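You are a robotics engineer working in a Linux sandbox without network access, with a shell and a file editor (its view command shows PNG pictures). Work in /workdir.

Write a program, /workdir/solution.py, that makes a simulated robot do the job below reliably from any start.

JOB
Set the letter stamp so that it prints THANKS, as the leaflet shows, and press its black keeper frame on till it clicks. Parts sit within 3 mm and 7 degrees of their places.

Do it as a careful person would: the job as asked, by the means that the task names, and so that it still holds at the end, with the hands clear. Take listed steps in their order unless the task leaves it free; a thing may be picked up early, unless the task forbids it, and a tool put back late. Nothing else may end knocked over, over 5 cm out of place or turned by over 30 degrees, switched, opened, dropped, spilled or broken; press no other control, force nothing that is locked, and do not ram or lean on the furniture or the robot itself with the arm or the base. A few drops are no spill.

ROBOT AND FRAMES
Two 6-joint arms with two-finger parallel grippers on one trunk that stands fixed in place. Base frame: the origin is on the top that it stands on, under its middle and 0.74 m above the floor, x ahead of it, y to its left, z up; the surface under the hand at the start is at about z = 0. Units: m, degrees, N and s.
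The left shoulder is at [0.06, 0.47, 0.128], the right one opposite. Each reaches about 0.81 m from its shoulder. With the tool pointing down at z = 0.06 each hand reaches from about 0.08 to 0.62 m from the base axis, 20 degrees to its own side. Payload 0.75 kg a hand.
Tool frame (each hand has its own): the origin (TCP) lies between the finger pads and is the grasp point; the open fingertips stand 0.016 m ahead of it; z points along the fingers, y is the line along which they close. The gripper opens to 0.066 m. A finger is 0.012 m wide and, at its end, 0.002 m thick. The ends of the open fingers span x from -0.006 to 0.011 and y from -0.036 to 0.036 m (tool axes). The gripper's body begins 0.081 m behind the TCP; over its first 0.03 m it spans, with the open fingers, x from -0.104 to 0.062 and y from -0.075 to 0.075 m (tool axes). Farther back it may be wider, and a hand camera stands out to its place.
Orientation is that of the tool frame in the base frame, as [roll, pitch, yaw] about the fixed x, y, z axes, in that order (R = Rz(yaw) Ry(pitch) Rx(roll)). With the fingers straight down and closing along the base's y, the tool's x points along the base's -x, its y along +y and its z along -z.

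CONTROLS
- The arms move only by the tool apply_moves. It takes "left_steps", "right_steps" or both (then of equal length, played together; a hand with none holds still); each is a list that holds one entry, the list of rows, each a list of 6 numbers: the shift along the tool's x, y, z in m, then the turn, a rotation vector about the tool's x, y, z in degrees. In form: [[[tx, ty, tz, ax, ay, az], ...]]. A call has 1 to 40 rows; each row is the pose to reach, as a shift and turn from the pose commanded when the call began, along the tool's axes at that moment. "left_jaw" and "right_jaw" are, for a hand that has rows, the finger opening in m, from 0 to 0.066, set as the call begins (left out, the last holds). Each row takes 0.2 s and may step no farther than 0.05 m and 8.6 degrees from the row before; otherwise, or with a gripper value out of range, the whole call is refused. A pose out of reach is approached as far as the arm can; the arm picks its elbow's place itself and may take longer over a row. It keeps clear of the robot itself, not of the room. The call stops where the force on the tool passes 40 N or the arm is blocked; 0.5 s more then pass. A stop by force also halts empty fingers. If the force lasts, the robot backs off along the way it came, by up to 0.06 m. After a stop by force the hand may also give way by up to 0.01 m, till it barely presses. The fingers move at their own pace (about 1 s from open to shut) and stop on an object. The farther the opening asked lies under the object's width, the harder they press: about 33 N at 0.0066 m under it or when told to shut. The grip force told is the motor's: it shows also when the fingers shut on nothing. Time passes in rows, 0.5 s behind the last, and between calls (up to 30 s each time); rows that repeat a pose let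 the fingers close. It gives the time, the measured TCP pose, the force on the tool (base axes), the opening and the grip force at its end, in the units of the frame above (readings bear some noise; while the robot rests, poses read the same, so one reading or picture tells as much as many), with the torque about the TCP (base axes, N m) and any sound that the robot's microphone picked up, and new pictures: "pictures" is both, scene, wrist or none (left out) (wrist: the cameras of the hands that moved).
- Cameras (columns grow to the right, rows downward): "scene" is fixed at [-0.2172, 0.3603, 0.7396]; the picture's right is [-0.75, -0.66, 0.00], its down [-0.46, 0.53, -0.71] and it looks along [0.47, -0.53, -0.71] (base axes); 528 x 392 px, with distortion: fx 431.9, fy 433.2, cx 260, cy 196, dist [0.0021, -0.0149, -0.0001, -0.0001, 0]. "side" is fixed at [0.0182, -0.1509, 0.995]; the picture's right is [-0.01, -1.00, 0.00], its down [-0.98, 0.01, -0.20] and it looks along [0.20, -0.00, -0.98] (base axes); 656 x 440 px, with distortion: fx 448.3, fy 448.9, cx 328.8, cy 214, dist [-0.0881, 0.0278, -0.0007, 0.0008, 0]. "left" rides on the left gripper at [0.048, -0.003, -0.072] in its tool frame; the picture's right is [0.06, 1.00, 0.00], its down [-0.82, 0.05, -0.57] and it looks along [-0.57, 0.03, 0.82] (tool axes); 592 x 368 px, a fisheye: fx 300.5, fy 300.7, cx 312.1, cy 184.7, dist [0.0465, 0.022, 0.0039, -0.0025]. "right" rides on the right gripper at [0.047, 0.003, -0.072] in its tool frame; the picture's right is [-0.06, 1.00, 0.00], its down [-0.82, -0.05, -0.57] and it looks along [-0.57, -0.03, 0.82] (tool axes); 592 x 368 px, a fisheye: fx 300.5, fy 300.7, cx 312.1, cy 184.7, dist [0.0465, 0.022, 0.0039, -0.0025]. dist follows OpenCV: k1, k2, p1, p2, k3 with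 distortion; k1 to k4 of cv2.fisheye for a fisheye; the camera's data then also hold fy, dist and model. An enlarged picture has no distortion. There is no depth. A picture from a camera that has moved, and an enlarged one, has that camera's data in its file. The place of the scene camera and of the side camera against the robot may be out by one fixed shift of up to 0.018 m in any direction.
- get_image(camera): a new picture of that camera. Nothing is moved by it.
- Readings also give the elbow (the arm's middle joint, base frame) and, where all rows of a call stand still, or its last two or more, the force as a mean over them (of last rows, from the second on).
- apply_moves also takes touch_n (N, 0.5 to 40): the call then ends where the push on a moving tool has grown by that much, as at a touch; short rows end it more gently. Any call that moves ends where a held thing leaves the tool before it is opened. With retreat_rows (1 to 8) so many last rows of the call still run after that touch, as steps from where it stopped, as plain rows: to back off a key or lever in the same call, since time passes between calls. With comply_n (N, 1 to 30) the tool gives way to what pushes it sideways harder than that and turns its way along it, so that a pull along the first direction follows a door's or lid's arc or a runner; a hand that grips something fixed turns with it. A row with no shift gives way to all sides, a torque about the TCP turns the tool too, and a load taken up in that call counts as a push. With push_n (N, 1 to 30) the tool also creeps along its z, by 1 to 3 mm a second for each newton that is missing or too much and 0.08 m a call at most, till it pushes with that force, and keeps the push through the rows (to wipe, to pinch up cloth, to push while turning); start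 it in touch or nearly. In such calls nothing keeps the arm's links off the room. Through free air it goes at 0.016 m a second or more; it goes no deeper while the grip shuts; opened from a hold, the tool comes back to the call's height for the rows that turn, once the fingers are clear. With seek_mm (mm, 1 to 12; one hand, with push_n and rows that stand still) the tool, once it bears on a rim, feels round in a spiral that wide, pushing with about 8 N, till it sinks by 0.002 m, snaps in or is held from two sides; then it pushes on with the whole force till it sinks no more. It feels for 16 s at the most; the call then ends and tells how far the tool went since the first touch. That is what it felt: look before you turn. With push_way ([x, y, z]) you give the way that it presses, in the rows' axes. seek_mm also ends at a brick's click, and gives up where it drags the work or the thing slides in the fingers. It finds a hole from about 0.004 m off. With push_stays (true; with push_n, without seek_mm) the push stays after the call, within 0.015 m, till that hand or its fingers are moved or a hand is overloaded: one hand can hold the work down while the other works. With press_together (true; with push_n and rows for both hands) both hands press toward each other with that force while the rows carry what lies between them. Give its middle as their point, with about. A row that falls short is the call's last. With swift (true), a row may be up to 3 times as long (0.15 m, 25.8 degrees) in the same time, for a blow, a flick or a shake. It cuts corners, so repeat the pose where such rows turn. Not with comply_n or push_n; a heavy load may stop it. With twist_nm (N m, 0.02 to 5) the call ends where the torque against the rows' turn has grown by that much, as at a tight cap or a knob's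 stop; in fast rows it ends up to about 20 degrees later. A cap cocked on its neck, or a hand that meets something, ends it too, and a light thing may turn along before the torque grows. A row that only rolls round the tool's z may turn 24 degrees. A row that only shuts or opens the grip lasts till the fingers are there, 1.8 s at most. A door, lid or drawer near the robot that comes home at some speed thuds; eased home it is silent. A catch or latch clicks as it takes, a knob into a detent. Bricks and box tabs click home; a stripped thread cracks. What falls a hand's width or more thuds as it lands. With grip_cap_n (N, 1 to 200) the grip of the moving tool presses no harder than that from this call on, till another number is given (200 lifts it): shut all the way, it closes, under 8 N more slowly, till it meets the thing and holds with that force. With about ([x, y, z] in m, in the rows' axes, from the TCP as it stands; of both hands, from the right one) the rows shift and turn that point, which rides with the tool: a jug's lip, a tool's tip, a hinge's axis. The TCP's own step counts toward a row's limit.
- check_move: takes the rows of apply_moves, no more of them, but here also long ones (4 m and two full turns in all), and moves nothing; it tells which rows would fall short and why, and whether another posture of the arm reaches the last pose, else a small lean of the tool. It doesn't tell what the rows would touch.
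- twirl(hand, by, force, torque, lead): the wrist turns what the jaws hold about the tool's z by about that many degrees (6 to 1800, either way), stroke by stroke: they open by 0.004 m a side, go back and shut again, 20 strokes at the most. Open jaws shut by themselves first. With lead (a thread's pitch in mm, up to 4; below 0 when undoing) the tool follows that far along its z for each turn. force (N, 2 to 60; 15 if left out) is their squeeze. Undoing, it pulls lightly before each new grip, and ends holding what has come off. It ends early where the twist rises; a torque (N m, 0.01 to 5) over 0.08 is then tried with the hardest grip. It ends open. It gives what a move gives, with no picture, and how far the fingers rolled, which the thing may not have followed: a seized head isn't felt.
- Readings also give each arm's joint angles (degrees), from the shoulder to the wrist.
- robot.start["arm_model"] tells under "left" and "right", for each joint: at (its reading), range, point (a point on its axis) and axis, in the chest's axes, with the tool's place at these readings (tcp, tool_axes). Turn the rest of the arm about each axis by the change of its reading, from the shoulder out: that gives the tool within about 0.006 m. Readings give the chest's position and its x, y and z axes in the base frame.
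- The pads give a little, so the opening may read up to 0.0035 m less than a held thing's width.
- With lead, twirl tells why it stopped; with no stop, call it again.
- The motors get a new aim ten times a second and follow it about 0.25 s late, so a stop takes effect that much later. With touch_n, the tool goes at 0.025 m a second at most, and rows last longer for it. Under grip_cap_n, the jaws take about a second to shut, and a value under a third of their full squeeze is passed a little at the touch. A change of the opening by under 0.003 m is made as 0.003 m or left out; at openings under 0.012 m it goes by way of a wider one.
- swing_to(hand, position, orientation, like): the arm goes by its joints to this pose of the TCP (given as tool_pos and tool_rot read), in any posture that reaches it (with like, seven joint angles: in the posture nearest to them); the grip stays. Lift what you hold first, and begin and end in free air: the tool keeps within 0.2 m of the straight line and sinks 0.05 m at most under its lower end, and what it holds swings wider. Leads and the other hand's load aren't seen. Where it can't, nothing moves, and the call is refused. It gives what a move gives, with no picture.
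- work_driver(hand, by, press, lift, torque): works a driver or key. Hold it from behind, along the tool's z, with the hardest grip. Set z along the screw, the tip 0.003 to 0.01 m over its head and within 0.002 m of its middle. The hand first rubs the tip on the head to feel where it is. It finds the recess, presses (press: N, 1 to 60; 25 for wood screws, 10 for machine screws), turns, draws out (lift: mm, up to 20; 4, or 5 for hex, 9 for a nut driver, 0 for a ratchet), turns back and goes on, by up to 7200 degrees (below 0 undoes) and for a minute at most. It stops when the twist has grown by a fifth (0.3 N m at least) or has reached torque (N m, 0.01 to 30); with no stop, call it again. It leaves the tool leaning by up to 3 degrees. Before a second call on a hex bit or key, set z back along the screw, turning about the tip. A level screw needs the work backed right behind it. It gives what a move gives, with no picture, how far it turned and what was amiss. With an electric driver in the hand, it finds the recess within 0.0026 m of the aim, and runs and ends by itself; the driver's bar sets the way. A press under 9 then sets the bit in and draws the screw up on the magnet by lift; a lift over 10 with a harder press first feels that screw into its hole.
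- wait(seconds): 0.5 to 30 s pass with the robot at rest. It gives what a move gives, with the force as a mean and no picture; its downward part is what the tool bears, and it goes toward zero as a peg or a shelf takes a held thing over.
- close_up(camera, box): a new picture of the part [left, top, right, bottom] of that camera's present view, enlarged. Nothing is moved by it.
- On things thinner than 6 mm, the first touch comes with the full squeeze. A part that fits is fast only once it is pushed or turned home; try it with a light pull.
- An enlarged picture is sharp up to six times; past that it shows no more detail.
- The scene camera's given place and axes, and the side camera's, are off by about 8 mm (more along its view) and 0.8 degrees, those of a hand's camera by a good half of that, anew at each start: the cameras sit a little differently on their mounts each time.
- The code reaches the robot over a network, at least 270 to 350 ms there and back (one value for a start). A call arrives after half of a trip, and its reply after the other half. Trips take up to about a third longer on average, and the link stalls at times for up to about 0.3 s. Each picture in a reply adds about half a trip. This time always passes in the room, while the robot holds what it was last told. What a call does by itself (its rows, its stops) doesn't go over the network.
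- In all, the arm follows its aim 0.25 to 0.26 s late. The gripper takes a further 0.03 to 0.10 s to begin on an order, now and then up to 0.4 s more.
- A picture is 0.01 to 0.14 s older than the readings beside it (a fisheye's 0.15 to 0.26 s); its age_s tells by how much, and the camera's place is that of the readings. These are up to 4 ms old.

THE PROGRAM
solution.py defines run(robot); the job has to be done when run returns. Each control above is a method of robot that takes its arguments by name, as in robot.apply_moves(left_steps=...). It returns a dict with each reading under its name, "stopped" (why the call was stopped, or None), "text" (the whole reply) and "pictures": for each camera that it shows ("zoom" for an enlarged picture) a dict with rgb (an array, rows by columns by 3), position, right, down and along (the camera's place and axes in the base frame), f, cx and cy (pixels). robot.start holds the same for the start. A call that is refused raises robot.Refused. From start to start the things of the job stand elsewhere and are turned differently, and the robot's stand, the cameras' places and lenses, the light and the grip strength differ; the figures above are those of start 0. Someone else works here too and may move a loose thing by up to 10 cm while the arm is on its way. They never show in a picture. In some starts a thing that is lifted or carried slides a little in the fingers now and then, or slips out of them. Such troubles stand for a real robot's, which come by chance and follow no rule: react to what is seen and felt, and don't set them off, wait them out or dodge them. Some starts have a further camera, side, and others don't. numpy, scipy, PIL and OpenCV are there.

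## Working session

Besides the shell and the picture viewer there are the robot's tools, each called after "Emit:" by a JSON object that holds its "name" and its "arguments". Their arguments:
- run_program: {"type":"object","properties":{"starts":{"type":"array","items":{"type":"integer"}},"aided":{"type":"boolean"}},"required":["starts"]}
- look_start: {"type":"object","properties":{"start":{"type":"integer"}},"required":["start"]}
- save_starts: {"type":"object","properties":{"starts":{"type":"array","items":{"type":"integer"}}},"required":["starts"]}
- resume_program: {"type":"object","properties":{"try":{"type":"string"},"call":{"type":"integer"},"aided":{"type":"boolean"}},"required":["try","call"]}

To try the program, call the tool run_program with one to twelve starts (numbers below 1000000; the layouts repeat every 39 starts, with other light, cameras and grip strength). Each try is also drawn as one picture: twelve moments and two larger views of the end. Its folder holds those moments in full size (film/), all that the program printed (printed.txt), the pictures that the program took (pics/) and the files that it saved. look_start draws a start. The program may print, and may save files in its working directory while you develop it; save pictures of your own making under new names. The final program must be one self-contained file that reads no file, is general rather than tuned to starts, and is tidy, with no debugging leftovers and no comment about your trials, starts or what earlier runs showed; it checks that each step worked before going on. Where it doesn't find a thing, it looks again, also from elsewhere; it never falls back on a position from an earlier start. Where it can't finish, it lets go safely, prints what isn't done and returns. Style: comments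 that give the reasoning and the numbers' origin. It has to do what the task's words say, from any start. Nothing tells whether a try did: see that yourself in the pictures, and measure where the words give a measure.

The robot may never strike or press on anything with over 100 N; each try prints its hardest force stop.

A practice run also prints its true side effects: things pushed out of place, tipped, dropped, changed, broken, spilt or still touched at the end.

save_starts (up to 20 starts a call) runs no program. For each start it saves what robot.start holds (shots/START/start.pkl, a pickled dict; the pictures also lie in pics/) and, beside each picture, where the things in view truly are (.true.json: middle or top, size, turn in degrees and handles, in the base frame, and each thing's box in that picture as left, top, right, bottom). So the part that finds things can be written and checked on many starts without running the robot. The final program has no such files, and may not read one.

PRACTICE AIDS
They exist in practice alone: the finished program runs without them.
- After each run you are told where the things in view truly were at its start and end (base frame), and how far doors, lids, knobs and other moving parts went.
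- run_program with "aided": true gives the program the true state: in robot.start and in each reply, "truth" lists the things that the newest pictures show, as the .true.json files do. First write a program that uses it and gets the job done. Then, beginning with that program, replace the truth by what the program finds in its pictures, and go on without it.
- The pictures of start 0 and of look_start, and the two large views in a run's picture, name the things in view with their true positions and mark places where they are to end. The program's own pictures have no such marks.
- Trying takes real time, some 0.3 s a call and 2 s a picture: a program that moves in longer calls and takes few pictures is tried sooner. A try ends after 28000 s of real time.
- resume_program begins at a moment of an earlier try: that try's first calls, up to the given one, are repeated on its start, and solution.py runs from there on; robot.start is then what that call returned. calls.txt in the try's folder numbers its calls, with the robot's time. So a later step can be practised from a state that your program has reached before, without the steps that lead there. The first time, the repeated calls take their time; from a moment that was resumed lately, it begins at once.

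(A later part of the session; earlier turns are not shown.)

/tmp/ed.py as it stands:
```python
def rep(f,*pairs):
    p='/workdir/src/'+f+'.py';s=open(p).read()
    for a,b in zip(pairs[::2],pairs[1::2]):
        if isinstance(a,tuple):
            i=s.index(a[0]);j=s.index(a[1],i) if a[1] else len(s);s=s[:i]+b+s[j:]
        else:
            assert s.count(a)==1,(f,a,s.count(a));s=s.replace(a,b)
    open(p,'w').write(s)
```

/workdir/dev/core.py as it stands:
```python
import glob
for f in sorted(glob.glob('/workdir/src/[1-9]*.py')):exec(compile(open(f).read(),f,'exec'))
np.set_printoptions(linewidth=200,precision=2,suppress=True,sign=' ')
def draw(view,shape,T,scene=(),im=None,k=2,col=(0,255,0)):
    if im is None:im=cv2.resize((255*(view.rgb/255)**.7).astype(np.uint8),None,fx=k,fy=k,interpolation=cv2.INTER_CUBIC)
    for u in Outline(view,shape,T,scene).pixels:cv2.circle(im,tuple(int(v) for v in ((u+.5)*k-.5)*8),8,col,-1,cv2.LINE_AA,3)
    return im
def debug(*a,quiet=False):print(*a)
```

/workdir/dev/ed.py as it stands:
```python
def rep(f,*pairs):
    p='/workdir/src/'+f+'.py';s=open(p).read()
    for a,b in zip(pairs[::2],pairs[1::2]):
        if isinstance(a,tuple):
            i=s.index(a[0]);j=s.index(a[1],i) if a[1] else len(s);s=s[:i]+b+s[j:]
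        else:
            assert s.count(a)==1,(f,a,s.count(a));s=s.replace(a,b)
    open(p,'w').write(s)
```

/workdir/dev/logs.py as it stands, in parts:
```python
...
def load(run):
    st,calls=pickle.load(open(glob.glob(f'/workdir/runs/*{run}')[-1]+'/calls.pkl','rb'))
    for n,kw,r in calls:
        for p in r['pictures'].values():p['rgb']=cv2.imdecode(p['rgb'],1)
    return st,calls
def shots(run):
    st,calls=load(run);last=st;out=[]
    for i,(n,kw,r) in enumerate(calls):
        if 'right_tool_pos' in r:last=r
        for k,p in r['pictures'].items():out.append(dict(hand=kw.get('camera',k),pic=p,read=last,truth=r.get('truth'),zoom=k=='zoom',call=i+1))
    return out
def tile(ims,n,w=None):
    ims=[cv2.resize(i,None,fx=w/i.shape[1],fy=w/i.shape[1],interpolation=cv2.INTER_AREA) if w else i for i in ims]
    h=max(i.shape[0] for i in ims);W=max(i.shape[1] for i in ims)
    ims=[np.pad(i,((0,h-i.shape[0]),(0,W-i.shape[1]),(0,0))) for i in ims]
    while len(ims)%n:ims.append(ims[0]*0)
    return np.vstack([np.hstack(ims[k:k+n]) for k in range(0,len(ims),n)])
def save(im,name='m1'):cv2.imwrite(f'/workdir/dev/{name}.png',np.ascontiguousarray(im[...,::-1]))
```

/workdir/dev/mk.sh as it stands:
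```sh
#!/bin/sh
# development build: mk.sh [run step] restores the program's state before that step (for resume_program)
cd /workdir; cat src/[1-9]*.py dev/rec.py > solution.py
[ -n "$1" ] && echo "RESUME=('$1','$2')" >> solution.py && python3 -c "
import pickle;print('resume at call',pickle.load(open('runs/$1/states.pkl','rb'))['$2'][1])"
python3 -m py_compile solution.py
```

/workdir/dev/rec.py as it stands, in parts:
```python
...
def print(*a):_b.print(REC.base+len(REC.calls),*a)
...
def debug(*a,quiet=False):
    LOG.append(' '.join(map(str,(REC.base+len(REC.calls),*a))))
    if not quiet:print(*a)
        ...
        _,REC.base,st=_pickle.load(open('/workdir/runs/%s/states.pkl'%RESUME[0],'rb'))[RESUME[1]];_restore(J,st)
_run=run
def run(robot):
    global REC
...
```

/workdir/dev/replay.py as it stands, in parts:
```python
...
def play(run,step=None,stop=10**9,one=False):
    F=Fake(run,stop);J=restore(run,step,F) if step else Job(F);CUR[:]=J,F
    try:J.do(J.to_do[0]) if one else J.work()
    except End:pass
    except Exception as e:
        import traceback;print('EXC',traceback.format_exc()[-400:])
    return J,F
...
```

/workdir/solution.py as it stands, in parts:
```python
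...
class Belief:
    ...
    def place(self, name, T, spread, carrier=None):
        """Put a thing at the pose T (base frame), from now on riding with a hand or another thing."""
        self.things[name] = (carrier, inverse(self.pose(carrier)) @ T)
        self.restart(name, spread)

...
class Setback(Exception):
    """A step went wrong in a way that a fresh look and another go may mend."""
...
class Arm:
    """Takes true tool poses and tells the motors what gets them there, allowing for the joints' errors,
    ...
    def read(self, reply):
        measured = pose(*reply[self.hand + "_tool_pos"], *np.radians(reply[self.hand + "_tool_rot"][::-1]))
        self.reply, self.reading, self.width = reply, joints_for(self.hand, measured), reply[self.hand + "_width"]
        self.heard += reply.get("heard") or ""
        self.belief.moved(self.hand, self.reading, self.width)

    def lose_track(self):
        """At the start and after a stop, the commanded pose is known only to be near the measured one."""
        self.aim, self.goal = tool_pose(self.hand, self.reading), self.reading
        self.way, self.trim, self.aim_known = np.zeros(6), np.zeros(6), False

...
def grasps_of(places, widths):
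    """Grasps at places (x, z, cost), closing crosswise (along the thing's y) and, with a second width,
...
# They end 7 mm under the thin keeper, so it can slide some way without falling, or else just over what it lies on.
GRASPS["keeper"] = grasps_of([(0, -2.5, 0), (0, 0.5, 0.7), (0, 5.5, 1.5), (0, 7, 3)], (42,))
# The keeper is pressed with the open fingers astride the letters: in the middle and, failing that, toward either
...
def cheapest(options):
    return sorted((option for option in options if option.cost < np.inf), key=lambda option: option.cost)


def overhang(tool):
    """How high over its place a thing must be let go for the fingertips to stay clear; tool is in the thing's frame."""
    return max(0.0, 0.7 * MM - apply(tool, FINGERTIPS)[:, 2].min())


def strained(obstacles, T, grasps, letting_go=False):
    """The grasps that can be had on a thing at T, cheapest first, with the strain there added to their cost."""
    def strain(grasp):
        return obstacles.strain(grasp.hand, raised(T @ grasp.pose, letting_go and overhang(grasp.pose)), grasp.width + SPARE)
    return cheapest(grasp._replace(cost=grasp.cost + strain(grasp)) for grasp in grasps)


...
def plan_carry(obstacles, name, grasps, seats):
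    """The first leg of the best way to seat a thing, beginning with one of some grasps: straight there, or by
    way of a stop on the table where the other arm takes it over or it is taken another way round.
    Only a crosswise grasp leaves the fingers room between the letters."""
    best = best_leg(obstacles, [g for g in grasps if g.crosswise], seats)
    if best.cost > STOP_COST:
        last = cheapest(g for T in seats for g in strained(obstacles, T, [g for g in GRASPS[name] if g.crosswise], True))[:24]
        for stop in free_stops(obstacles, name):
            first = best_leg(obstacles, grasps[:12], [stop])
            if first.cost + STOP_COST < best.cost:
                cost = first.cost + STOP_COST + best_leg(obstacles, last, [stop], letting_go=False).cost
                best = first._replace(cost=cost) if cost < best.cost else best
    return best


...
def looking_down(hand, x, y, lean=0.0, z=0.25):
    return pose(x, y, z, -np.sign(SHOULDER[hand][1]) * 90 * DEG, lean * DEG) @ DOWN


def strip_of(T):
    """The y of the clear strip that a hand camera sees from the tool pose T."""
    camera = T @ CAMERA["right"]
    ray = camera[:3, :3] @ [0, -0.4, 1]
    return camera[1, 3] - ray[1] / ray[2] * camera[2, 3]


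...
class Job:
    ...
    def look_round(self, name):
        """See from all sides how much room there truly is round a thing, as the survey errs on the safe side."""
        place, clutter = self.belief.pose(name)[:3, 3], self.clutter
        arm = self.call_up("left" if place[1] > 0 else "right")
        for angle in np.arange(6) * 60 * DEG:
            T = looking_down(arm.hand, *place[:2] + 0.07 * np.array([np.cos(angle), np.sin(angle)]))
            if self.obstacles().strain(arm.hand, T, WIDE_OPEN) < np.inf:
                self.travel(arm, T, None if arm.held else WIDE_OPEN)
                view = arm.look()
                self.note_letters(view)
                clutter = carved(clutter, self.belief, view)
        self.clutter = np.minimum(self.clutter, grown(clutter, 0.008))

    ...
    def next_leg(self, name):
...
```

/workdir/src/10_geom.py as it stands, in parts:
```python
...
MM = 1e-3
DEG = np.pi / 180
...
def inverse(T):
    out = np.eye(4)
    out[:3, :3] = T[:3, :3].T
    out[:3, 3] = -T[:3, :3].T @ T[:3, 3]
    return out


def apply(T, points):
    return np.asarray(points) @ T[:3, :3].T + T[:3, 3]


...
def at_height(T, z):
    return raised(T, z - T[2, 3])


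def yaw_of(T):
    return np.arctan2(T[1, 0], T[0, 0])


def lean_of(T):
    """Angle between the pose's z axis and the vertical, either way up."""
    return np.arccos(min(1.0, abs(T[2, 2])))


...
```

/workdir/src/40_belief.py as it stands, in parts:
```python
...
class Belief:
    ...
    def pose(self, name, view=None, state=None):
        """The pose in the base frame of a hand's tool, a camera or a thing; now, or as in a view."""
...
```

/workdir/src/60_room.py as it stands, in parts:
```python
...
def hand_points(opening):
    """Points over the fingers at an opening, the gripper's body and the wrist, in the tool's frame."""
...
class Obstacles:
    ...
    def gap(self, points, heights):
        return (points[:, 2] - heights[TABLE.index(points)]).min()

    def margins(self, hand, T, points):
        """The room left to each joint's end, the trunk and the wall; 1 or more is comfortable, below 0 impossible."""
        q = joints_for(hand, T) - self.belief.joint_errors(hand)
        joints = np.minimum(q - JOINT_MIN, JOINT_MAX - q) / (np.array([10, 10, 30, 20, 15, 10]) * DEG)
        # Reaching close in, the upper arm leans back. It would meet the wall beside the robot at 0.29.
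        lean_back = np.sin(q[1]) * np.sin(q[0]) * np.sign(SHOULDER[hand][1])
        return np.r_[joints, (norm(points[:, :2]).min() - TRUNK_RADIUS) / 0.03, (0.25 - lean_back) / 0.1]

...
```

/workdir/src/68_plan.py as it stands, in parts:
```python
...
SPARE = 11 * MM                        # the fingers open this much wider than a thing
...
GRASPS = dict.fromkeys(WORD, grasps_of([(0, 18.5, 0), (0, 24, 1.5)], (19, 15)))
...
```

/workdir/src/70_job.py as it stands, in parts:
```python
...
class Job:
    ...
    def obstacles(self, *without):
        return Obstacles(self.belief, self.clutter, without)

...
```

Emit:
{"name": "run_program", "arguments": {"starts": [130,144,145,146,148,149,150,151,154,155]}}

```text
start 130: the program ran to its end; ended at 536 s after 216 calls; force stops 0; side effects: none; picture: runs/021_start130/film.png
truly, at the start (base frame, m): maple stamp mount middle [0.239, -0.145, 0.016], turned -83.0 degrees; red letter block middle [0.379, 0.195, 0.015], turned -83.0 degrees; orange letter block middle [0.395, -0.326, 0.015], turned -71.0 degrees; yellow letter block middle [0.352, 0.054, 0.015], turned -93.0 degrees; green letter block middle [0.229, 0.057, 0.015], turned 126.0 degrees; blue letter block middle [0.221, 0.163, 0.015], turned 113.0 degrees; purple letter block middle [0.162, 0.051, 0.015], turned 78.0 degrees; black keeper frame middle [0.36, -0.06, 0.015], turned -90.0 degrees; treats chalkboard middle [0.375, 0.37, 0.072], turned -90.0 degrees; terrazzo sign foot middle [0.28, 0.54, 0.016], turned -90.0 degrees; white ball finial middle [0.245, 0.38, 0.011], turned -90.0 degrees; leaflet middle [0.594, 0.63, 0.133], turned -90.0 degrees; grooved post middle [0.317, 0.725, 0.08], turned 0.0 degrees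; white ball finial middle [0.245, 0.322, 0.011], turned -90.0 degrees; teal letter block middle [0.303, -0.2, 0.015], turned -90.0 degrees; grooved post middle [0.253, 0.725, 0.08], turned 0.0 degrees
truly, at the end (base frame, m): maple stamp mount middle [0.239, -0.145, 0.016], turned -83.0 degrees; red letter block middle [0.232, -0.091, 0.031], turned 97.0 degrees; orange letter block middle [0.234, -0.113, 0.031], turned -83.0 degrees; yellow letter block middle [0.237, -0.134, 0.031], turned 97.0 degrees; green letter block middle [0.24, -0.156, 0.031], turned 97.0 degrees; blue letter block middle [0.243, -0.178, 0.031], turned 97.0 degrees; purple letter block middle [0.245, -0.2, 0.031], turned -83.0 degrees; black keeper frame middle [0.239, -0.145, 0.028], turned -83.0 degrees; treats chalkboard middle [0.375, 0.37, 0.072], turned -90.0 degrees; white ball finial middle [0.245, 0.38, 0.011], turned -90.0 degrees; white ball finial middle [0.245, 0.322, 0.011], turned -90.0 degrees; terrazzo sign foot middle [0.28, 0.54, 0.016], turned -90.0 degrees; teal letter block middle [0.303, -0.2, 0.015], turned -90.0 degrees; pink letter block middle [0.303, 0.14, 0.015], turned -90.0 degrees; grooved post middle [0.317, 0.725, 0.08], turned 0.0 degrees; grooved post middle [0.253, 0.725, 0.08], turned 0.0 degrees
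65 hold 0.90 18
74 A right 2.3 
94 after True [-0.2  0.1  3.  -0.8  0.2 -0.3]
116 K left 3.0 [ 0.15 -0.05]
211 # apply_moves {'heard': 'snap'}
212 pressed right 0.004 25 [2.5, 1.7, 25.2]
214 The stamp is set and its keeper has clicked.

start 144: the program ran to its end; ended at 426 s after 180 calls; force stops 0; side effects: none; picture: runs/021_start144/film.png
truly, at the start (base frame, m): maple stamp mount middle [0.119, -0.192, 0.016], turned -127.0 degrees; red letter block middle [0.472, -0.15, 0.015], turned 37.0 degrees; orange letter block middle [0.421, -0.056, 0.015], turned -136.0 degrees; yellow letter block middle [0.107, 0.059, 0.015], turned -169.0 degrees; green letter block middle [0.251, -0.114, 0.015], turned 144.0 degrees; blue letter block middle [0.347, -0.286, 0.015], turned 4.0 degrees; purple letter block middle [0.294, -0.221, 0.015], turned -139.0 degrees; black keeper frame middle [0.36, -0.16, 0.015], turned -90.0 degrees; grooved post middle [0.317, 0.625, 0.08], turned 0.0 degrees; leaflet middle [0.594, 0.53, 0.133], turned -90.0 degrees; treats chalkboard middle [0.375, 0.27, 0.072], turned -90.0 degrees; grooved post middle [0.253, 0.625, 0.08], turned 0.0 degrees; terrazzo sign foot middle [0.28, 0.44, 0.016], turned -90.0 degrees; teal letter block middle [0.303, -0.3, 0.015], turned -90.0 degrees; white ball finial middle [0.245, 0.28, 0.011], turned -90.0 degrees; white ball finial middle [0.245, 0.222, 0.011], turned -90.0 degrees
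truly, at the end (base frame, m): maple stamp mount middle [0.118, -0.19, 0.016], turned -127.0 degrees; red letter block middle [0.085, -0.235, 0.031], turned -127.0 degrees; orange letter block middle [0.098, -0.217, 0.031], turned 53.0 degrees; yellow letter block middle [0.111, -0.199, 0.031], turned -127.0 degrees; green letter block middle [0.125, -0.182, 0.031], turned 53.0 degrees; blue letter block middle [0.138, -0.164, 0.031], turned -127.0 degrees; purple letter block middle [0.151, -0.146, 0.031], turned -127.0 degrees; black keeper frame middle [0.07, -0.159, 0.003], turned 50.0 degrees; treats chalkboard middle [0.375, 0.27, 0.072], turned -90.0 degrees; terrazzo sign foot middle [0.28, 0.44, 0.016], turned -90.0 degrees; teal letter block middle [0.303, -0.3, 0.015], turned -90.0 degrees; white ball finial middle [0.245, 0.28, 0.011], turned -90.0 degrees; white ball finial middle [0.245, 0.222, 0.011], turned -90.0 degrees; grooved post middle [0.317, 0.625, 0.08], turned 0.0 degrees; grooved post middle [0.253, 0.625, 0.08], turned 0.0 degrees; leaflet middle [0.594, 0.53, 0.133], turned -90.0 degrees
123 slide [-0.4 -0.1 -2.3  0.2  1.  -0.2]
160 # apply_moves {'stopped in row 34 (right hand)': 'the held thing left the tool; the commanded pose is now the measured one'}
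161 keeper: stopped in row 34 (right hand): the held thing left the tool; the commanded pose is now the measured one
166 bar keeper [ 6.920e-02 -1.618e-01 -1.000e-04] 1.3
178 Stopped, as there is no way to bring keeper to its place. Not done: keeper, click.

start 145: the program ran to its end; ended at 518 s after 214 calls; force stops 0; side effects: none; picture: runs/021_start145/film.png
truly, at the start (base frame, m): maple stamp mount middle [0.221, -0.036, 0.016], turned 49.0 degrees; red letter block middle [0.321, 0.063, 0.015], turned -65.0 degrees; orange letter block middle [0.43, -0.138, 0.015], turned -139.0 degrees; yellow letter block middle [0.346, 0.113, 0.015], turned 169.0 degrees; green letter block middle [0.347, -0.203, 0.015], turned -153.0 degrees; blue letter block middle [0.417, 0.045, 0.015], turned -7.0 degrees; purple letter block middle [0.171, -0.162, 0.015], turned -79.0 degrees; black keeper frame middle [0.36, -0.06, 0.015], turned -90.0 degrees; treats chalkboard middle [0.375, 0.37, 0.072], turned -90.0 degrees; terrazzo sign foot middle [0.28, 0.54, 0.016], turned -90.0 degrees; white ball finial middle [0.245, 0.38, 0.011], turned -90.0 degrees; leaflet middle [0.594, 0.63, 0.133], turned -90.0 degrees; grooved post middle [0.317, 0.725, 0.08], turned 0.0 degrees; white ball finial middle [0.245, 0.322, 0.011], turned -90.0 degrees; grooved post middle [0.253, 0.725, 0.08], turned 0.0 degrees; teal letter block middle [0.303, -0.2, 0.015], turned -90.0 degrees
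truly, at the end (base frame, m): maple stamp mount middle [0.22, -0.036, 0.016], turned 48.0 degrees; red letter block middle [0.184, -0.077, 0.031], turned -132.0 degrees; orange letter block middle [0.199, -0.061, 0.031], turned 48.0 degrees; yellow letter block middle [0.213, -0.044, 0.031], turned -132.0 degrees; green letter block middle [0.228, -0.028, 0.031], turned -132.0 degrees; blue letter block middle [0.243, -0.012, 0.031], turned -132.0 degrees; purple letter block middle [0.257, 0.005, 0.031], turned 48.0 degrees; black keeper frame middle [0.22, -0.036, 0.028], turned 48.0 degrees; treats chalkboard middle [0.375, 0.37, 0.072], turned -90.0 degrees; white ball finial middle [0.245, 0.38, 0.011], turned -90.0 degrees; white ball finial middle [0.245, 0.322, 0.011], turned -90.0 degrees; terrazzo sign foot middle [0.28, 0.54, 0.016], turned -90.0 degrees; teal letter block middle [0.303, -0.2, 0.015], turned -90.0 degrees; pink letter block middle [0.303, 0.14, 0.015], turned -90.0 degrees; grooved post middle [0.317, 0.725, 0.08], turned 0.0 degrees; grooved post middle [0.253, 0.725, 0.08], turned 0.0 degrees
125 K: K is not where it was
130 moved K [0.38  0.108] 0.80
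209 # apply_moves {'heard': 'snap'}
210 pressed right 0.004 21 [0.7, 2.9, 25.0]
212 The stamp is set and its keeper has clicked.

start 146: the program ran to its end; ended at 469 s after 201 calls; force stops 0; side effects: none; picture: runs/021_start146/film.png
truly, at the start (base frame, m): maple stamp mount middle [0.168, -0.256, 0.016], turned -24.0 degrees; red letter block middle [0.224, 0.013, 0.015], turned -174.0 degrees; orange letter block middle [0.38, -0.19, 0.015], turned -8.0 degrees; yellow letter block middle [0.3, -0.072, 0.015], turned -171.0 degrees; green letter block middle [0.475, -0.037, 0.015], turned 83.0 degrees; blue letter block middle [0.165, -0.043, 0.015], turned 101.0 degrees; purple letter block middle [0.23, -0.057, 0.015], turned -168.0 degrees; black keeper frame middle [0.36, -0.06, 0.015], turned -90.0 degrees; treats chalkboard middle [0.375, 0.37, 0.072], turned -90.0 degrees; terrazzo sign foot middle [0.28, 0.54, 0.016], turned -90.0 degrees; white ball finial middle [0.245, 0.38, 0.011], turned -90.0 degrees; leaflet middle [0.594, 0.63, 0.133], turned -90.0 degrees; teal letter block middle [0.303, -0.2, 0.015], turned -90.0 degrees; grooved post middle [0.317, 0.725, 0.08], turned 0.0 degrees; white ball finial middle [0.245, 0.322, 0.011], turned -90.0 degrees; grooved post middle [0.253, 0.725, 0.08], turned 0.0 degrees
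truly, at the end (base frame, m): maple stamp mount middle [0.167, -0.254, 0.016], turned -24.0 degrees; red letter block middle [0.217, -0.276, 0.031], turned -24.0 degrees; orange letter block middle [0.197, -0.267, 0.031], turned -24.0 degrees; yellow letter block middle [0.177, -0.258, 0.031], turned -24.0 degrees; green letter block middle [0.157, -0.249, 0.031], turned -25.0 degrees; blue letter block middle [0.137, -0.241, 0.031], turned -24.0 degrees; purple letter block middle [0.117, -0.232, 0.031], turned 156.0 degrees; black keeper frame middle [0.167, -0.254, 0.028], turned -24.0 degrees; treats chalkboard middle [0.375, 0.37, 0.072], turned -90.0 degrees; white ball finial middle [0.245, 0.38, 0.011], turned -90.0 degrees; white ball finial middle [0.245, 0.322, 0.011], turned -90.0 degrees; terrazzo sign foot middle [0.28, 0.54, 0.016], turned -90.0 degrees; teal letter block middle [0.303, -0.2, 0.015], turned -90.0 degrees; pink letter block middle [0.303, 0.14, 0.015], turned -90.0 degrees; grooved post middle [0.317, 0.725, 0.08], turned 0.0 degrees; grooved post middle [0.253, 0.725, 0.08], turned 0.0 degrees
60 slide [ 0.2  0.1 -2.7 -0.2  0.2 -0.2]
105 slide [ 2.   0.1  0.2 -0.4 -0.7  1.3]
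196 # apply_moves {'heard': 'snap'}
197 pressed right 0.006 25 [-0.3, -2.5, 22.7]
199 The stamp is set and its keeper has clicked.

start 148: the program ran to its end; ended at 574 s after 245 calls; force stops 0; side effects: none; picture: runs/021_start148/film.png
truly, at the start (base frame, m): maple stamp mount middle [0.165, -0.06, 0.016], turned 7.0 degrees; red letter block middle [0.275, 0.217, 0.015], turned -166.0 degrees; orange letter block middle [0.193, -0.215, 0.015], turned -28.0 degrees; yellow letter block middle [0.182, 0.076, 0.015], turned -146.0 degrees; green letter block middle [0.365, -0.106, 0.015], turned -43.0 degrees; blue letter block middle [0.378, -0.242, 0.015], turned 42.0 degrees; purple letter block middle [0.377, 0.01, 0.015], turned -126.0 degrees; black keeper frame middle [0.31, -0.06, 0.015], turned -90.0 degrees; pink letter block middle [0.253, 0.14, 0.015], turned -90.0 degrees; teal letter block middle [0.253, -0.2, 0.015], turned -90.0 degrees; leaflet middle [0.543, -0.15, 0.133], turned -88.0 degrees; white ball finial middle [0.195, 0.322, 0.011], turned -90.0 degrees; treats chalkboard middle [0.325, 0.37, 0.072], turned -90.0 degrees; white ball finial middle [0.195, 0.38, 0.011], turned -90.0 degrees
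truly, at the end (base frame, m): maple stamp mount middle [0.165, -0.06, 0.016], turned 8.0 degrees; red letter block middle [0.11, -0.068, 0.031], turned -172.0 degrees; orange letter block middle [0.132, -0.065, 0.031], turned -172.0 degrees; yellow letter block middle [0.154, -0.062, 0.031], turned -172.0 degrees; green letter block middle [0.176, -0.059, 0.031], turned -172.0 degrees; blue letter block middle [0.197, -0.056, 0.031], turned -172.0 degrees; purple letter block middle [0.219, -0.052, 0.031], turned 8.0 degrees; black keeper frame middle [0.165, -0.06, 0.028], turned 8.0 degrees; treats chalkboard middle [0.325, 0.37, 0.072], turned -90.0 degrees; white ball finial middle [0.195, 0.38, 0.011], turned -90.0 degrees; white ball finial middle [0.195, 0.322, 0.011], turned -90.0 degrees; terrazzo sign foot middle [0.23, 0.54, 0.016], turned -90.0 degrees; teal letter block middle [0.253, -0.2, 0.015], turned -90.0 degrees; pink letter block middle [0.253, 0.14, 0.015], turned -90.0 degrees; leaflet middle [0.543, -0.15, 0.133], turned -88.0 degrees; leaflet middle [0.544, 0.63, 0.133], turned -90.0 degrees
97 nudged [-0.4 -2.   0.2 -0.7 -0.   0.1]
180 slide [-0.5  0.2  0.3  0.3  2.3  0.1]
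213 hold 0.46 8
213 slide [-0.1 -0.  -5.2  0.2  0.8  0.1]
240 # apply_moves {'heard': 'snap'}
241 pressed right 0.004 25 [-1.8, -5.1, 23.8]
243 The stamp is set and its keeper has clicked.

start 149: the program ran to its end; ended at 538 s after 229 calls; force stops 0; side effects: none; picture: runs/021_start149/film.png
truly, at the start (base frame, m): maple stamp mount middle [0.227, 0.013, 0.016], turned 29.0 degrees; red letter block middle [0.105, 0.125, 0.015], turned 154.0 degrees; orange letter block middle [0.432, 0.012, 0.015], turned -43.0 degrees; yellow letter block middle [0.25, 0.173, 0.015], turned -180.0 degrees; green letter block middle [0.414, -0.23, 0.015], turned 79.0 degrees; blue letter block middle [0.281, -0.113, 0.015], turned 177.0 degrees; purple letter block middle [0.213, -0.171, 0.015], turned -177.0 degrees; black keeper frame middle [0.36, -0.06, 0.015], turned -90.0 degrees; teal letter block middle [0.303, -0.2, 0.015], turned -90.0 degrees; pink letter block middle [0.303, 0.14, 0.015], turned -90.0 degrees; leaflet middle [0.594, -0.108, 0.133], turned -95.0 degrees; treats chalkboard middle [0.375, 0.37, 0.072], turned -90.0 degrees; white ball finial middle [0.245, 0.322, 0.011], turned -90.0 degrees; white ball finial middle [0.245, 0.38, 0.011], turned -90.0 degrees
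truly, at the end (base frame, m): maple stamp mount middle [0.226, 0.013, 0.016], turned 29.0 degrees; red letter block middle [0.274, 0.04, 0.031], turned 30.0 degrees; orange letter block middle [0.254, 0.029, 0.031], turned 29.0 degrees; yellow letter block middle [0.235, 0.018, 0.031], turned 29.0 degrees; green letter block middle [0.216, 0.007, 0.031], turned -150.0 degrees; blue letter block middle [0.197, -0.003, 0.031], turned 29.0 degrees; purple letter block middle [0.178, -0.014, 0.031], turned -151.0 degrees; black keeper frame middle [0.226, 0.013, 0.028], turned -151.0 degrees; treats chalkboard middle [0.375, 0.37, 0.072], turned -90.0 degrees; white ball finial middle [0.245, 0.38, 0.011], turned -90.0 degrees; white ball finial middle [0.245, 0.322, 0.011], turned -90.0 degrees; terrazzo sign foot middle [0.28, 0.54, 0.016], turned -90.0 degrees; teal letter block middle [0.303, -0.2, 0.015], turned -90.0 degrees; pink letter block middle [0.303, 0.14, 0.015], turned -90.0 degrees; grooved post middle [0.317, 0.725, 0.08], turned 0.0 degrees; grooved post middle [0.253, 0.725, 0.08], turned 0.0 degrees
36 T: the fingers closed to 0 mm on T
38 T: T is not where it was
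40 moved T [0.187 0.119] 0.95
122 nudged [-1.7 -1.4  0.  -0.4  0.3  0.1]
139 hold 0.69 0
224 # apply_moves {'heard': 'snap'}
225 pressed right 0.004 25 [-0.3, -3.1, 21.9]
227 The stamp is set and its keeper has clicked.

start 150: the program ran to its end; ended at 484 s after 209 calls; force stops 0; side effects: none; picture: runs/021_start150/film.png
truly, at the start (base frame, m): maple stamp mount middle [0.241, -0.005, 0.016], turned 65.0 degrees; red letter block middle [0.15, -0.238, 0.015], turned -73.0 degrees; orange letter block middle [0.319, -0.253, 0.015], turned -120.0 degrees; yellow letter block middle [0.129, 0.207, 0.015], turned 177.0 degrees; green letter block middle [0.152, -0.073, 0.015], turned 164.0 degrees; blue letter block middle [0.26, -0.232, 0.015], turned 86.0 degrees; purple letter block middle [0.42, -0.068, 0.015], turned -160.0 degrees; black keeper frame middle [0.36, -0.06, 0.015], turned -90.0 degrees; pink letter block middle [0.303, 0.14, 0.015], turned -90.0 degrees; teal letter block middle [0.303, -0.2, 0.015], turned -90.0 degrees; leaflet middle [0.585, -0.123, 0.133], turned -92.0 degrees; treats chalkboard middle [0.375, 0.37, 0.072], turned -90.0 degrees; white ball finial middle [0.245, 0.322, 0.011], turned -90.0 degrees; white ball finial middle [0.245, 0.38, 0.011], turned -90.0 degrees
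truly, at the end (base frame, m): maple stamp mount middle [0.241, -0.009, 0.016], turned 65.0 degrees; red letter block middle [0.265, 0.041, 0.031], turned 64.0 degrees; orange letter block middle [0.255, 0.021, 0.031], turned -115.0 degrees; yellow letter block middle [0.246, 0.001, 0.031], turned 65.0 degrees; green letter block middle [0.236, -0.019, 0.031], turned -115.0 degrees; blue letter block middle [0.227, -0.038, 0.031], turned 65.0 degrees; purple letter block middle [0.217, -0.058, 0.031], turned 65.0 degrees; black keeper frame middle [0.241, -0.009, 0.028], turned -115.0 degrees; treats chalkboard middle [0.375, 0.37, 0.072], turned -90.0 degrees; white ball finial middle [0.245, 0.38, 0.011], turned -90.0 degrees; white ball finial middle [0.245, 0.322, 0.011], turned -90.0 degrees; terrazzo sign foot middle [0.28, 0.54, 0.016], turned -90.0 degrees; teal letter block middle [0.303, -0.2, 0.015], turned -90.0 degrees; pink letter block middle [0.303, 0.14, 0.015], turned -90.0 degrees; grooved post middle [0.317, 0.725, 0.08], turned 0.0 degrees; grooved post middle [0.253, 0.725, 0.08], turned 0.0 degrees
45 nudged [-2.  -0.4  1.1  0.4 -0.8 -0.1]
51 after True [-0.  -0.1 -2.3 -0.2  0.2  0.1]
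68 nudged [ 1.5  0.6  0.1  0.1 -0.5  0.1]
108 slide [-0.8  0.  -1.8  0.5 -0.   0. ]
204 # apply_moves {'heard': 'snap'}
205 pressed right 0.004 21 [1.9, 5.3, 22.8]
207 The stamp is set and its keeper has clicked.

start 151: the program ran to its end; ended at 475 s after 200 calls; force stops 0; side effects: none; picture: runs/021_start151/film.png
truly, at the start (base frame, m): maple stamp mount middle [0.103, -0.108, 0.016], turned -99.0 degrees; red letter block middle [0.226, -0.129, 0.015], turned 131.0 degrees; orange letter block middle [0.233, -0.063, 0.015], turned 158.0 degrees; yellow letter block middle [0.287, 0.025, 0.015], turned 137.0 degrees; green letter block middle [0.269, -0.359, 0.015], turned 88.0 degrees; blue letter block middle [0.107, -0.322, 0.015], turned -159.0 degrees; purple letter block middle [0.308, 0.084, 0.015], turned -156.0 degrees; black keeper frame middle [0.31, -0.11, 0.015], turned -90.0 degrees; treats chalkboard middle [0.325, 0.32, 0.072], turned -90.0 degrees; leaflet middle [0.544, 0.58, 0.133], turned -90.0 degrees; terrazzo sign foot middle [0.23, 0.49, 0.016], turned -90.0 degrees; grooved post middle [0.267, 0.675, 0.08], turned 0.0 degrees; grooved post middle [0.203, 0.675, 0.08], turned 0.0 degrees; teal letter block middle [0.253, -0.25, 0.015], turned -90.0 degrees; white ball finial middle [0.195, 0.33, 0.011], turned -90.0 degrees; white ball finial middle [0.195, 0.272, 0.011], turned -90.0 degrees
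truly, at the end (base frame, m): maple stamp mount middle [0.104, -0.108, 0.016], turned -99.0 degrees; red letter block middle [0.095, -0.162, 0.031], turned -99.0 degrees; orange letter block middle [0.099, -0.141, 0.031], turned -99.0 degrees; yellow letter block middle [0.103, -0.119, 0.031], turned -99.0 degrees; green letter block middle [0.106, -0.097, 0.031], turned 81.0 degrees; blue letter block middle [0.109, -0.075, 0.031], turned -99.0 degrees; purple letter block middle [0.113, -0.054, 0.031], turned 81.0 degrees; black keeper frame middle [0.104, -0.108, 0.028], turned 81.0 degrees; treats chalkboard middle [0.325, 0.32, 0.072], turned -90.0 degrees; terrazzo sign foot middle [0.23, 0.49, 0.016], turned -90.0 degrees; white ball finial middle [0.195, 0.33, 0.011], turned -90.0 degrees; teal letter block middle [0.253, -0.25, 0.015], turned -90.0 degrees; white ball finial middle [0.195, 0.272, 0.011], turned -90.0 degrees; grooved post middle [0.267, 0.675, 0.08], turned 0.0 degrees; grooved post middle [0.203, 0.675, 0.08], turned 0.0 degrees; leaflet middle [0.544, 0.58, 0.133], turned -90.0 degrees
119 K right 4.1 
174 hold 0.88 36
195 # apply_moves {'heard': 'snap'}
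196 pressed right -0.004 21 [1.0, 5.4, 22.5]
198 The stamp is set and its keeper has clicked.

start 154: the program ran to its end; ended at 517 s after 203 calls; force stops 0; side effects: none; picture: runs/021_start154/film.png
truly, at the start (base frame, m): maple stamp mount middle [0.192, 0.032, 0.016], turned -162.0 degrees; red letter block middle [0.333, 0.261, 0.015], turned 68.0 degrees; orange letter block middle [0.351, -0.182, 0.015], turned 107.0 degrees; yellow letter block middle [0.278, -0.094, 0.015], turned 130.0 degrees; green letter block middle [0.391, -0.244, 0.015], turned -115.0 degrees; blue letter block middle [0.249, -0.31, 0.015], turned -77.0 degrees; purple letter block middle [0.238, -0.221, 0.015], turned 78.0 degrees; black keeper frame middle [0.36, -0.06, 0.015], turned -90.0 degrees; treats chalkboard middle [0.375, 0.37, 0.072], turned -90.0 degrees; terrazzo sign foot middle [0.28, 0.54, 0.016], turned -90.0 degrees; white ball finial middle [0.245, 0.38, 0.011], turned -90.0 degrees; leaflet middle [0.594, 0.63, 0.133], turned -90.0 degrees; teal letter block middle [0.303, -0.2, 0.015], turned -90.0 degrees; grooved post middle [0.317, 0.725, 0.08], turned 0.0 degrees; white ball finial middle [0.245, 0.322, 0.011], turned -90.0 degrees; grooved post middle [0.253, 0.725, 0.08], turned 0.0 degrees
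truly, at the end (base frame, m): maple stamp mount middle [0.192, 0.032, 0.016], turned -162.0 degrees; red letter block middle [0.244, 0.049, 0.031], turned 18.0 degrees; orange letter block middle [0.223, 0.042, 0.031], turned 18.0 degrees; yellow letter block middle [0.202, 0.035, 0.031], turned 18.0 degrees; green letter block middle [0.182, 0.028, 0.031], turned -162.0 degrees; blue letter block middle [0.161, 0.022, 0.031], turned 18.0 degrees; purple letter block middle [0.14, 0.015, 0.031], turned 18.0 degrees; black keeper frame middle [0.192, 0.032, 0.028], turned -162.0 degrees; treats chalkboard middle [0.375, 0.37, 0.072], turned -90.0 degrees; white ball finial middle [0.245, 0.38, 0.011], turned -90.0 degrees; white ball finial middle [0.245, 0.322, 0.011], turned -90.0 degrees; terrazzo sign foot middle [0.28, 0.54, 0.016], turned -90.0 degrees; teal letter block middle [0.303, -0.2, 0.015], turned -90.0 degrees; pink letter block middle [0.303, 0.14, 0.015], turned -90.0 degrees; grooved post middle [0.317, 0.725, 0.08], turned 0.0 degrees; grooved post middle [0.253, 0.725, 0.08], turned 0.0 degrees
27 T left 2.9 
146 slide [ 2.6 -0.3 -0.9 -1.2 -4.4  0.9]
146 S: S has slid in the fingers
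198 # apply_moves {'heard': 'snap'}
199 pressed right 0.004 21 [1.2, 7.0, 22.2]
201 The stamp is set and its keeper has clicked.

start 155: the program ran to its end; ended at 496 s after 207 calls; force stops 0; side effects: none; picture: runs/021_start155/film.png
truly, at the start (base frame, m): maple stamp mount middle [0.175, -0.247, 0.016], turned 9.0 degrees; red letter block middle [0.152, -0.107, 0.015], turned -102.0 degrees; orange letter block middle [0.288, -0.173, 0.015], turned -89.0 degrees; yellow letter block middle [0.415, 0.032, 0.015], turned 10.0 degrees; green letter block middle [0.401, -0.294, 0.015], turned -122.0 degrees; blue letter block middle [0.462, -0.123, 0.015], turned -139.0 degrees; purple letter block middle [0.209, -0.069, 0.015], turned -23.0 degrees; black keeper frame middle [0.36, -0.11, 0.015], turned -90.0 degrees; treats chalkboard middle [0.375, 0.32, 0.072], turned -90.0 degrees; terrazzo sign foot middle [0.28, 0.49, 0.016], turned -90.0 degrees; leaflet middle [0.594, 0.58, 0.133], turned -90.0 degrees; grooved post middle [0.317, 0.675, 0.08], turned 0.0 degrees; grooved post middle [0.253, 0.675, 0.08], turned 0.0 degrees; teal letter block middle [0.303, -0.25, 0.015], turned -90.0 degrees; white ball finial middle [0.245, 0.33, 0.011], turned -90.0 degrees; white ball finial middle [0.245, 0.272, 0.011], turned -90.0 degrees
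truly, at the end (base frame, m): maple stamp mount middle [0.176, -0.248, 0.016], turned 9.0 degrees; red letter block middle [0.122, -0.256, 0.031], turned -172.0 degrees; orange letter block middle [0.143, -0.253, 0.031], turned -172.0 degrees; yellow letter block middle [0.165, -0.25, 0.031], turned -171.0 degrees; green letter block middle [0.187, -0.247, 0.031], turned -171.0 degrees; blue letter block middle [0.209, -0.243, 0.031], turned -172.0 degrees; purple letter block middle [0.23, -0.24, 0.031], turned 8.0 degrees; black keeper frame middle [0.176, -0.248, 0.028], turned 9.0 degrees; treats chalkboard middle [0.375, 0.32, 0.072], turned -90.0 degrees; white ball finial middle [0.245, 0.33, 0.011], turned -90.0 degrees; terrazzo sign foot middle [0.28, 0.49, 0.016], turned -90.0 degrees; white ball finial middle [0.245, 0.272, 0.011], turned -90.0 degrees; teal letter block middle [0.303, -0.25, 0.015], turned -90.0 degrees; grooved post middle [0.317, 0.675, 0.08], turned 0.0 degrees; grooved post middle [0.253, 0.675, 0.08], turned 0.0 degrees; pink letter block middle [0.303, 0.09, 0.015], turned -90.0 degrees
68 A left 3.6 [0.15 0.  ]
135 slide [ 0.2 -0.1 -2.6 -0.  -1.2 -0. ]
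168 after True [-0.   0.3  2.1 -0.1 -0.6 -0.5]
202 # apply_moves {'heard': 'snap'}
203 pressed right -0.004 29 [-0.1, -2.6, 22.4]
205 The stamp is set and its keeper has clicked.
```

```bash
cd /workdir/dev && cat > t.py <<'E'
from replay import *
import core
core.debug=lambda *a,**k:None
run='021_start144'
J,F=play(run,'keeper',178);B=J.belief
O=J.obstacles('keeper');T=B.pose('keeper');print(T[:3,3],yaw_of(T)/DEG,lean_of(T)/DEG,(inverse(B.pose('mount'))@T)[:3,3]/MM)
R=[]
for g in GRASPS['keeper']:
    P=T@g.pose;pts=apply(P,hand_points(g.width+SPARE));m=np.minimum(O.margins(g.hand,P,pts),O.margins(g.hand,at_height(P,.09),pts))
    R.append((min(m.min()*5,O.gap(pts,O.near)/MM),g.hand,round(lean_of(P)/DEG),round(yaw_of(P)/DEG),m.round(1),round(O.gap(pts,O.near)/MM,1)))
for r in sorted(R,key=lambda r:-r[0])[:5]:print('  ',*r[1:])
H=O.heights;ims=[cv2.applyColorMap(np.clip(np.sqrt(H/.15)*255,0,255).astype(np.uint8),cv2.COLORMAP_JET)[::-1,:,::-1][230:400,:250]]
S=[s for s in shots(run) if s['call']>=158 and not s['zoom']];print([s['call'] for s in S])
st,calls=load(run)
for i in range(155,162):print(i+1,calls[i][0],calls[i][2].get('right_tool_pos'),calls[i][2].get('right_width'),len(calls[i][1].get('right_steps',[[]])[0]))
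save(tile(ims+[(255*(s['pic']['rgb']/255)**.75).astype(np.uint8) for s in S[:5]],3,480))
E
python3 t.py 2>&1 | tail -14; grep -A3 -B3 "held thing" ../runs/016_start47/log.txt | cut -c1-150
```

```text
[ 0.07 -0.16 -0.  ] -128.635626934879 0.00855605544846041 [  4.38 -57.39   0.34]
   right 10 51 [ 7.8  6.5  1.2  3.6  1.6  3.8  2.9  1. ] -10.0
   left 10 51 [ 7.8 -0.6 -0.6  3.6  0.7 13.4  2.9 11.6] -10.0
   right 0 51 [ 8.2  6.1  1.4  3.9  2.2  2.9  2.5  1.8] -10.2
   left 0 51 [ 8.  -0.5 -0.6  3.9  1.2 13.4  2.5 11.6] -10.2
   right 0 -129 [  8.3   6.    1.5   3.9   2.2  13.4   2.3   2. ] -10.2
[166, 168, 170, 172, 174, 176, 178]
156 apply_moves [0.3573, -0.1576, 0.0212] 0.0527 12
157 apply_moves [0.3585, -0.1595, 0.0217] 0.0527 12
158 apply_moves [0.3593, -0.1584, 0.0227] 0.0527 12
159 apply_moves [0.3594, -0.1586, 0.022] 0.0409 1
160 apply_moves [0.3576, -0.1599, 0.0426] 0.0409 4
161 apply_moves [0.0673, -0.1662, 0.0913] 0.0 34
162 apply_moves [0.0673, -0.1662, 0.0913] 0.0 1
228 hold 0.89 0
228 miss 1.6
231 hold 0.87 0
232 # apply_moves {'heard': 'thud', 'stopped in row 12 (right hand)': 'the held thing left the tool; the commanded pose is now the measured one'}
242 keeper right 1.0 
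251 hold 0.88 4
256 keeper right 1.0 
```

View /workdir/dev/m1.png

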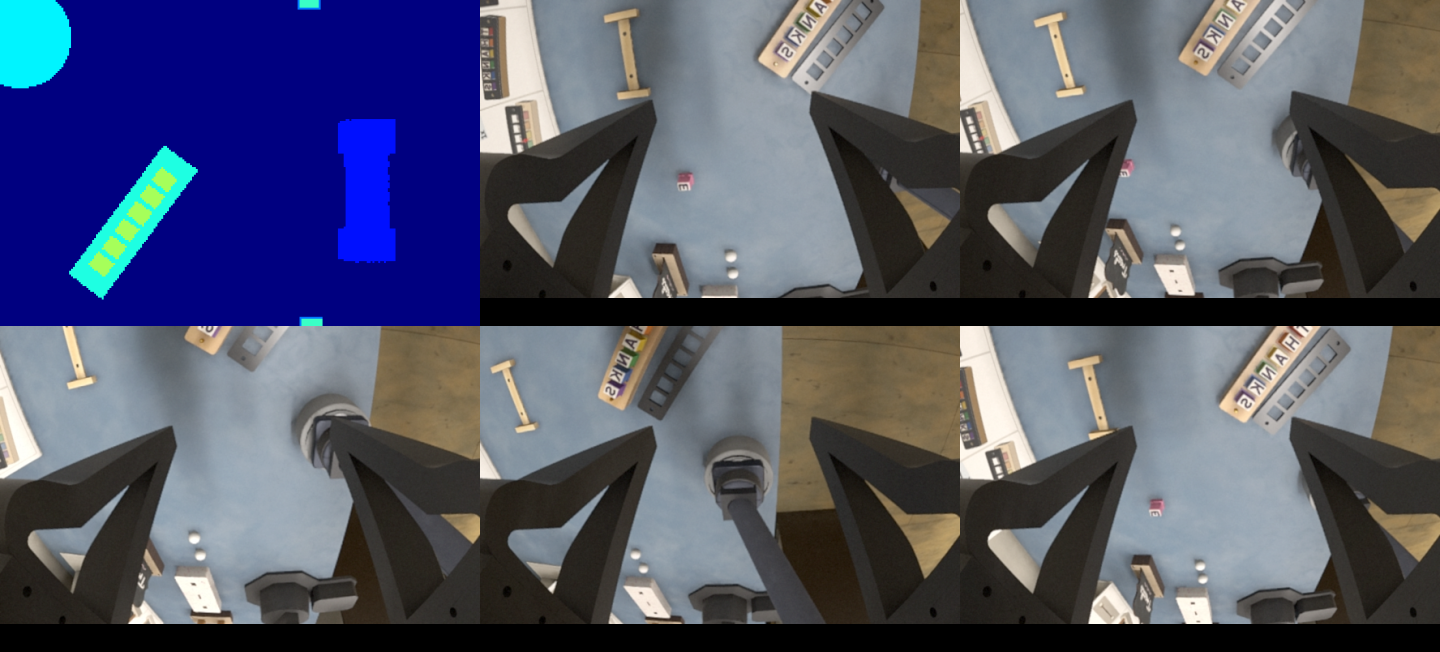

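```bash
cd /workdir/dev && python3 - <<'E'
from ed import rep
rep('68_plan','GRASPS["keeper"] = grasps_of([(0, -2.5, 0), (0, 0.5, 0.7), (0, 5.5, 1.5), (0, 7, 3)], (42,))',
'''# Where there is no room beside it, it is taken through its windows, by the middle rung.
GRASPS["keeper"] = grasps_of([(0, -2.5, 0), (0, 0.5, 0.7)], (42,)) + grasps_of([(0, 5.5, 1.5), (0, 7, 3)], (42, 5))''',
"        last = cheapest(g for T in seats for g in strained(obstacles, T, [g for g in GRASPS[name] if g.crosswise], True))[:24]",
'''        off_table = [g for g in GRASPS[name] if g.crosswise and not overhang(g.pose)]
        last = cheapest(g for T in seats for g in strained(obstacles, T, off_table))[:24]''')
rep('70_job','''            T = looking_down(arm.hand, *place[:2] + 0.07 * np.array([np.cos(angle), np.sin(angle)]))
''','''            T = looking_down(arm.hand, place[0] + 0.07 * np.cos(angle), 0)
            T[1, 3] += place[1] + 0.05 * np.sin(angle) - strip_of(T)
''')
s=open('rec.py').read()
s=s.replace("_run=run\n",'''_send=Arm.send;_plan={};_rng=np.random.default_rng()
def _send2(A,aims,jaw=None,**o):
    for name in A.held:
        if name in globals().get('DROPS',()):
            left=_plan.setdefault(name,[int(_rng.integers(*DROPS[name]))])
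            if left[0]>=0 and len(aims)>left[0] and jaw is None and not o:
                _send(A,aims[:left[0]] or [A.aim]);left[0]=-1;debug('DROP',name,A.belief.pose(name)[:3,3].round(3))
                _send(A,[A.aim],jaw=A.grasp.width+.004);_send(A,[A.aim],jaw=0);A.lose_track();raise Setback('the held thing left the tool')
            if left[0]>=0:left[0]=max(0,left[0]-len(aims))
    _send(A,aims,jaw,**o)
Arm.send=_send2
_run=run
''');open('rec.py','w').write(s)
E
python3 - <<'E'
from replay import *
import core
core.debug=lambda *a,**k:None
J,F=play('021_start144','keeper',166);t=time.time();leg=J.next_leg('keeper');print(leg.cost,leg.grasp.width,leg.target[:2,3],time.time()-t)
E
cd ..; sh dev/mk.sh; echo "DROPS={'keeper':(8,75)}" >> solution.py; python3 -c "
import pickle
for r in ('021_start144','021_start145','021_start146','021_start151'):print(pickle.load(open('runs/%s/states.pkl'%r,'rb'))['keeper'][1])"
```

```text
keeper: stopped in row 34 (right hand): the held thing left the tool; the commanded pose is now the measured one
6.000003439640263 0.005 [ 0.15 -0.05] 0.5386371612548828
152
175
158
158
```

```bash
cd /workdir && ls && ls src dev && wc -l src/*.py && tail -5 solution.py
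```

```text
__pycache__
dev
pics
runs
shots
solution.py
src
start0
dev:
an4.py
an5.py
an6.py
base.py
c1.py
c2.py
cmpfit.py
core.py
cov.py
d1.py
e1.py
e2.py
e3.py
e4.py
ed.py
fing.py
fing2.py
fitlog
fits.py
lay.py
lay.txt
let.py
lm.py
logs.py
lstat.py
m1.png
m2.png
m_block.py
m_block2.py
m_mount.py
map.py
mc.py
meas.py
mk.sh
mont.py
patches.pkl
pics.py
pl.py
plot.py
reach.py
rec.py
refit.py
replay.py
sv.py
svall.py
t.py
t2.py
truth.py

src:
10_geom.py
20_shapes.py
30_sight.py
40_belief.py
50_search.py
60_room.py
65_arm.py
68_plan.py
70_job.py
  121 src/10_geom.py
  156 src/20_shapes.py
  148 src/30_sight.py
  133 src/40_belief.py
  177 src/50_search.py
  134 src/60_room.py
  164 src/65_arm.py
   91 src/68_plan.py
  472 src/70_job.py
 1596 total
    except Exception:_b.print(" | ".join(l.strip() for l in _tb.format_exc().splitlines() if l.strip()[0] not in "~^")[-420:])
    finally:
        open('log.txt','w').write('\n'.join(LOG)+'\n')
        _pickle.dump(({k:v for k,v in REC.start.items() if k!='pictures'},REC.calls),open('calls.pkl','wb'));_pickle.dump(REC.states,open('states.pkl','wb'))
DROPS={'keeper':(8,75)}
```

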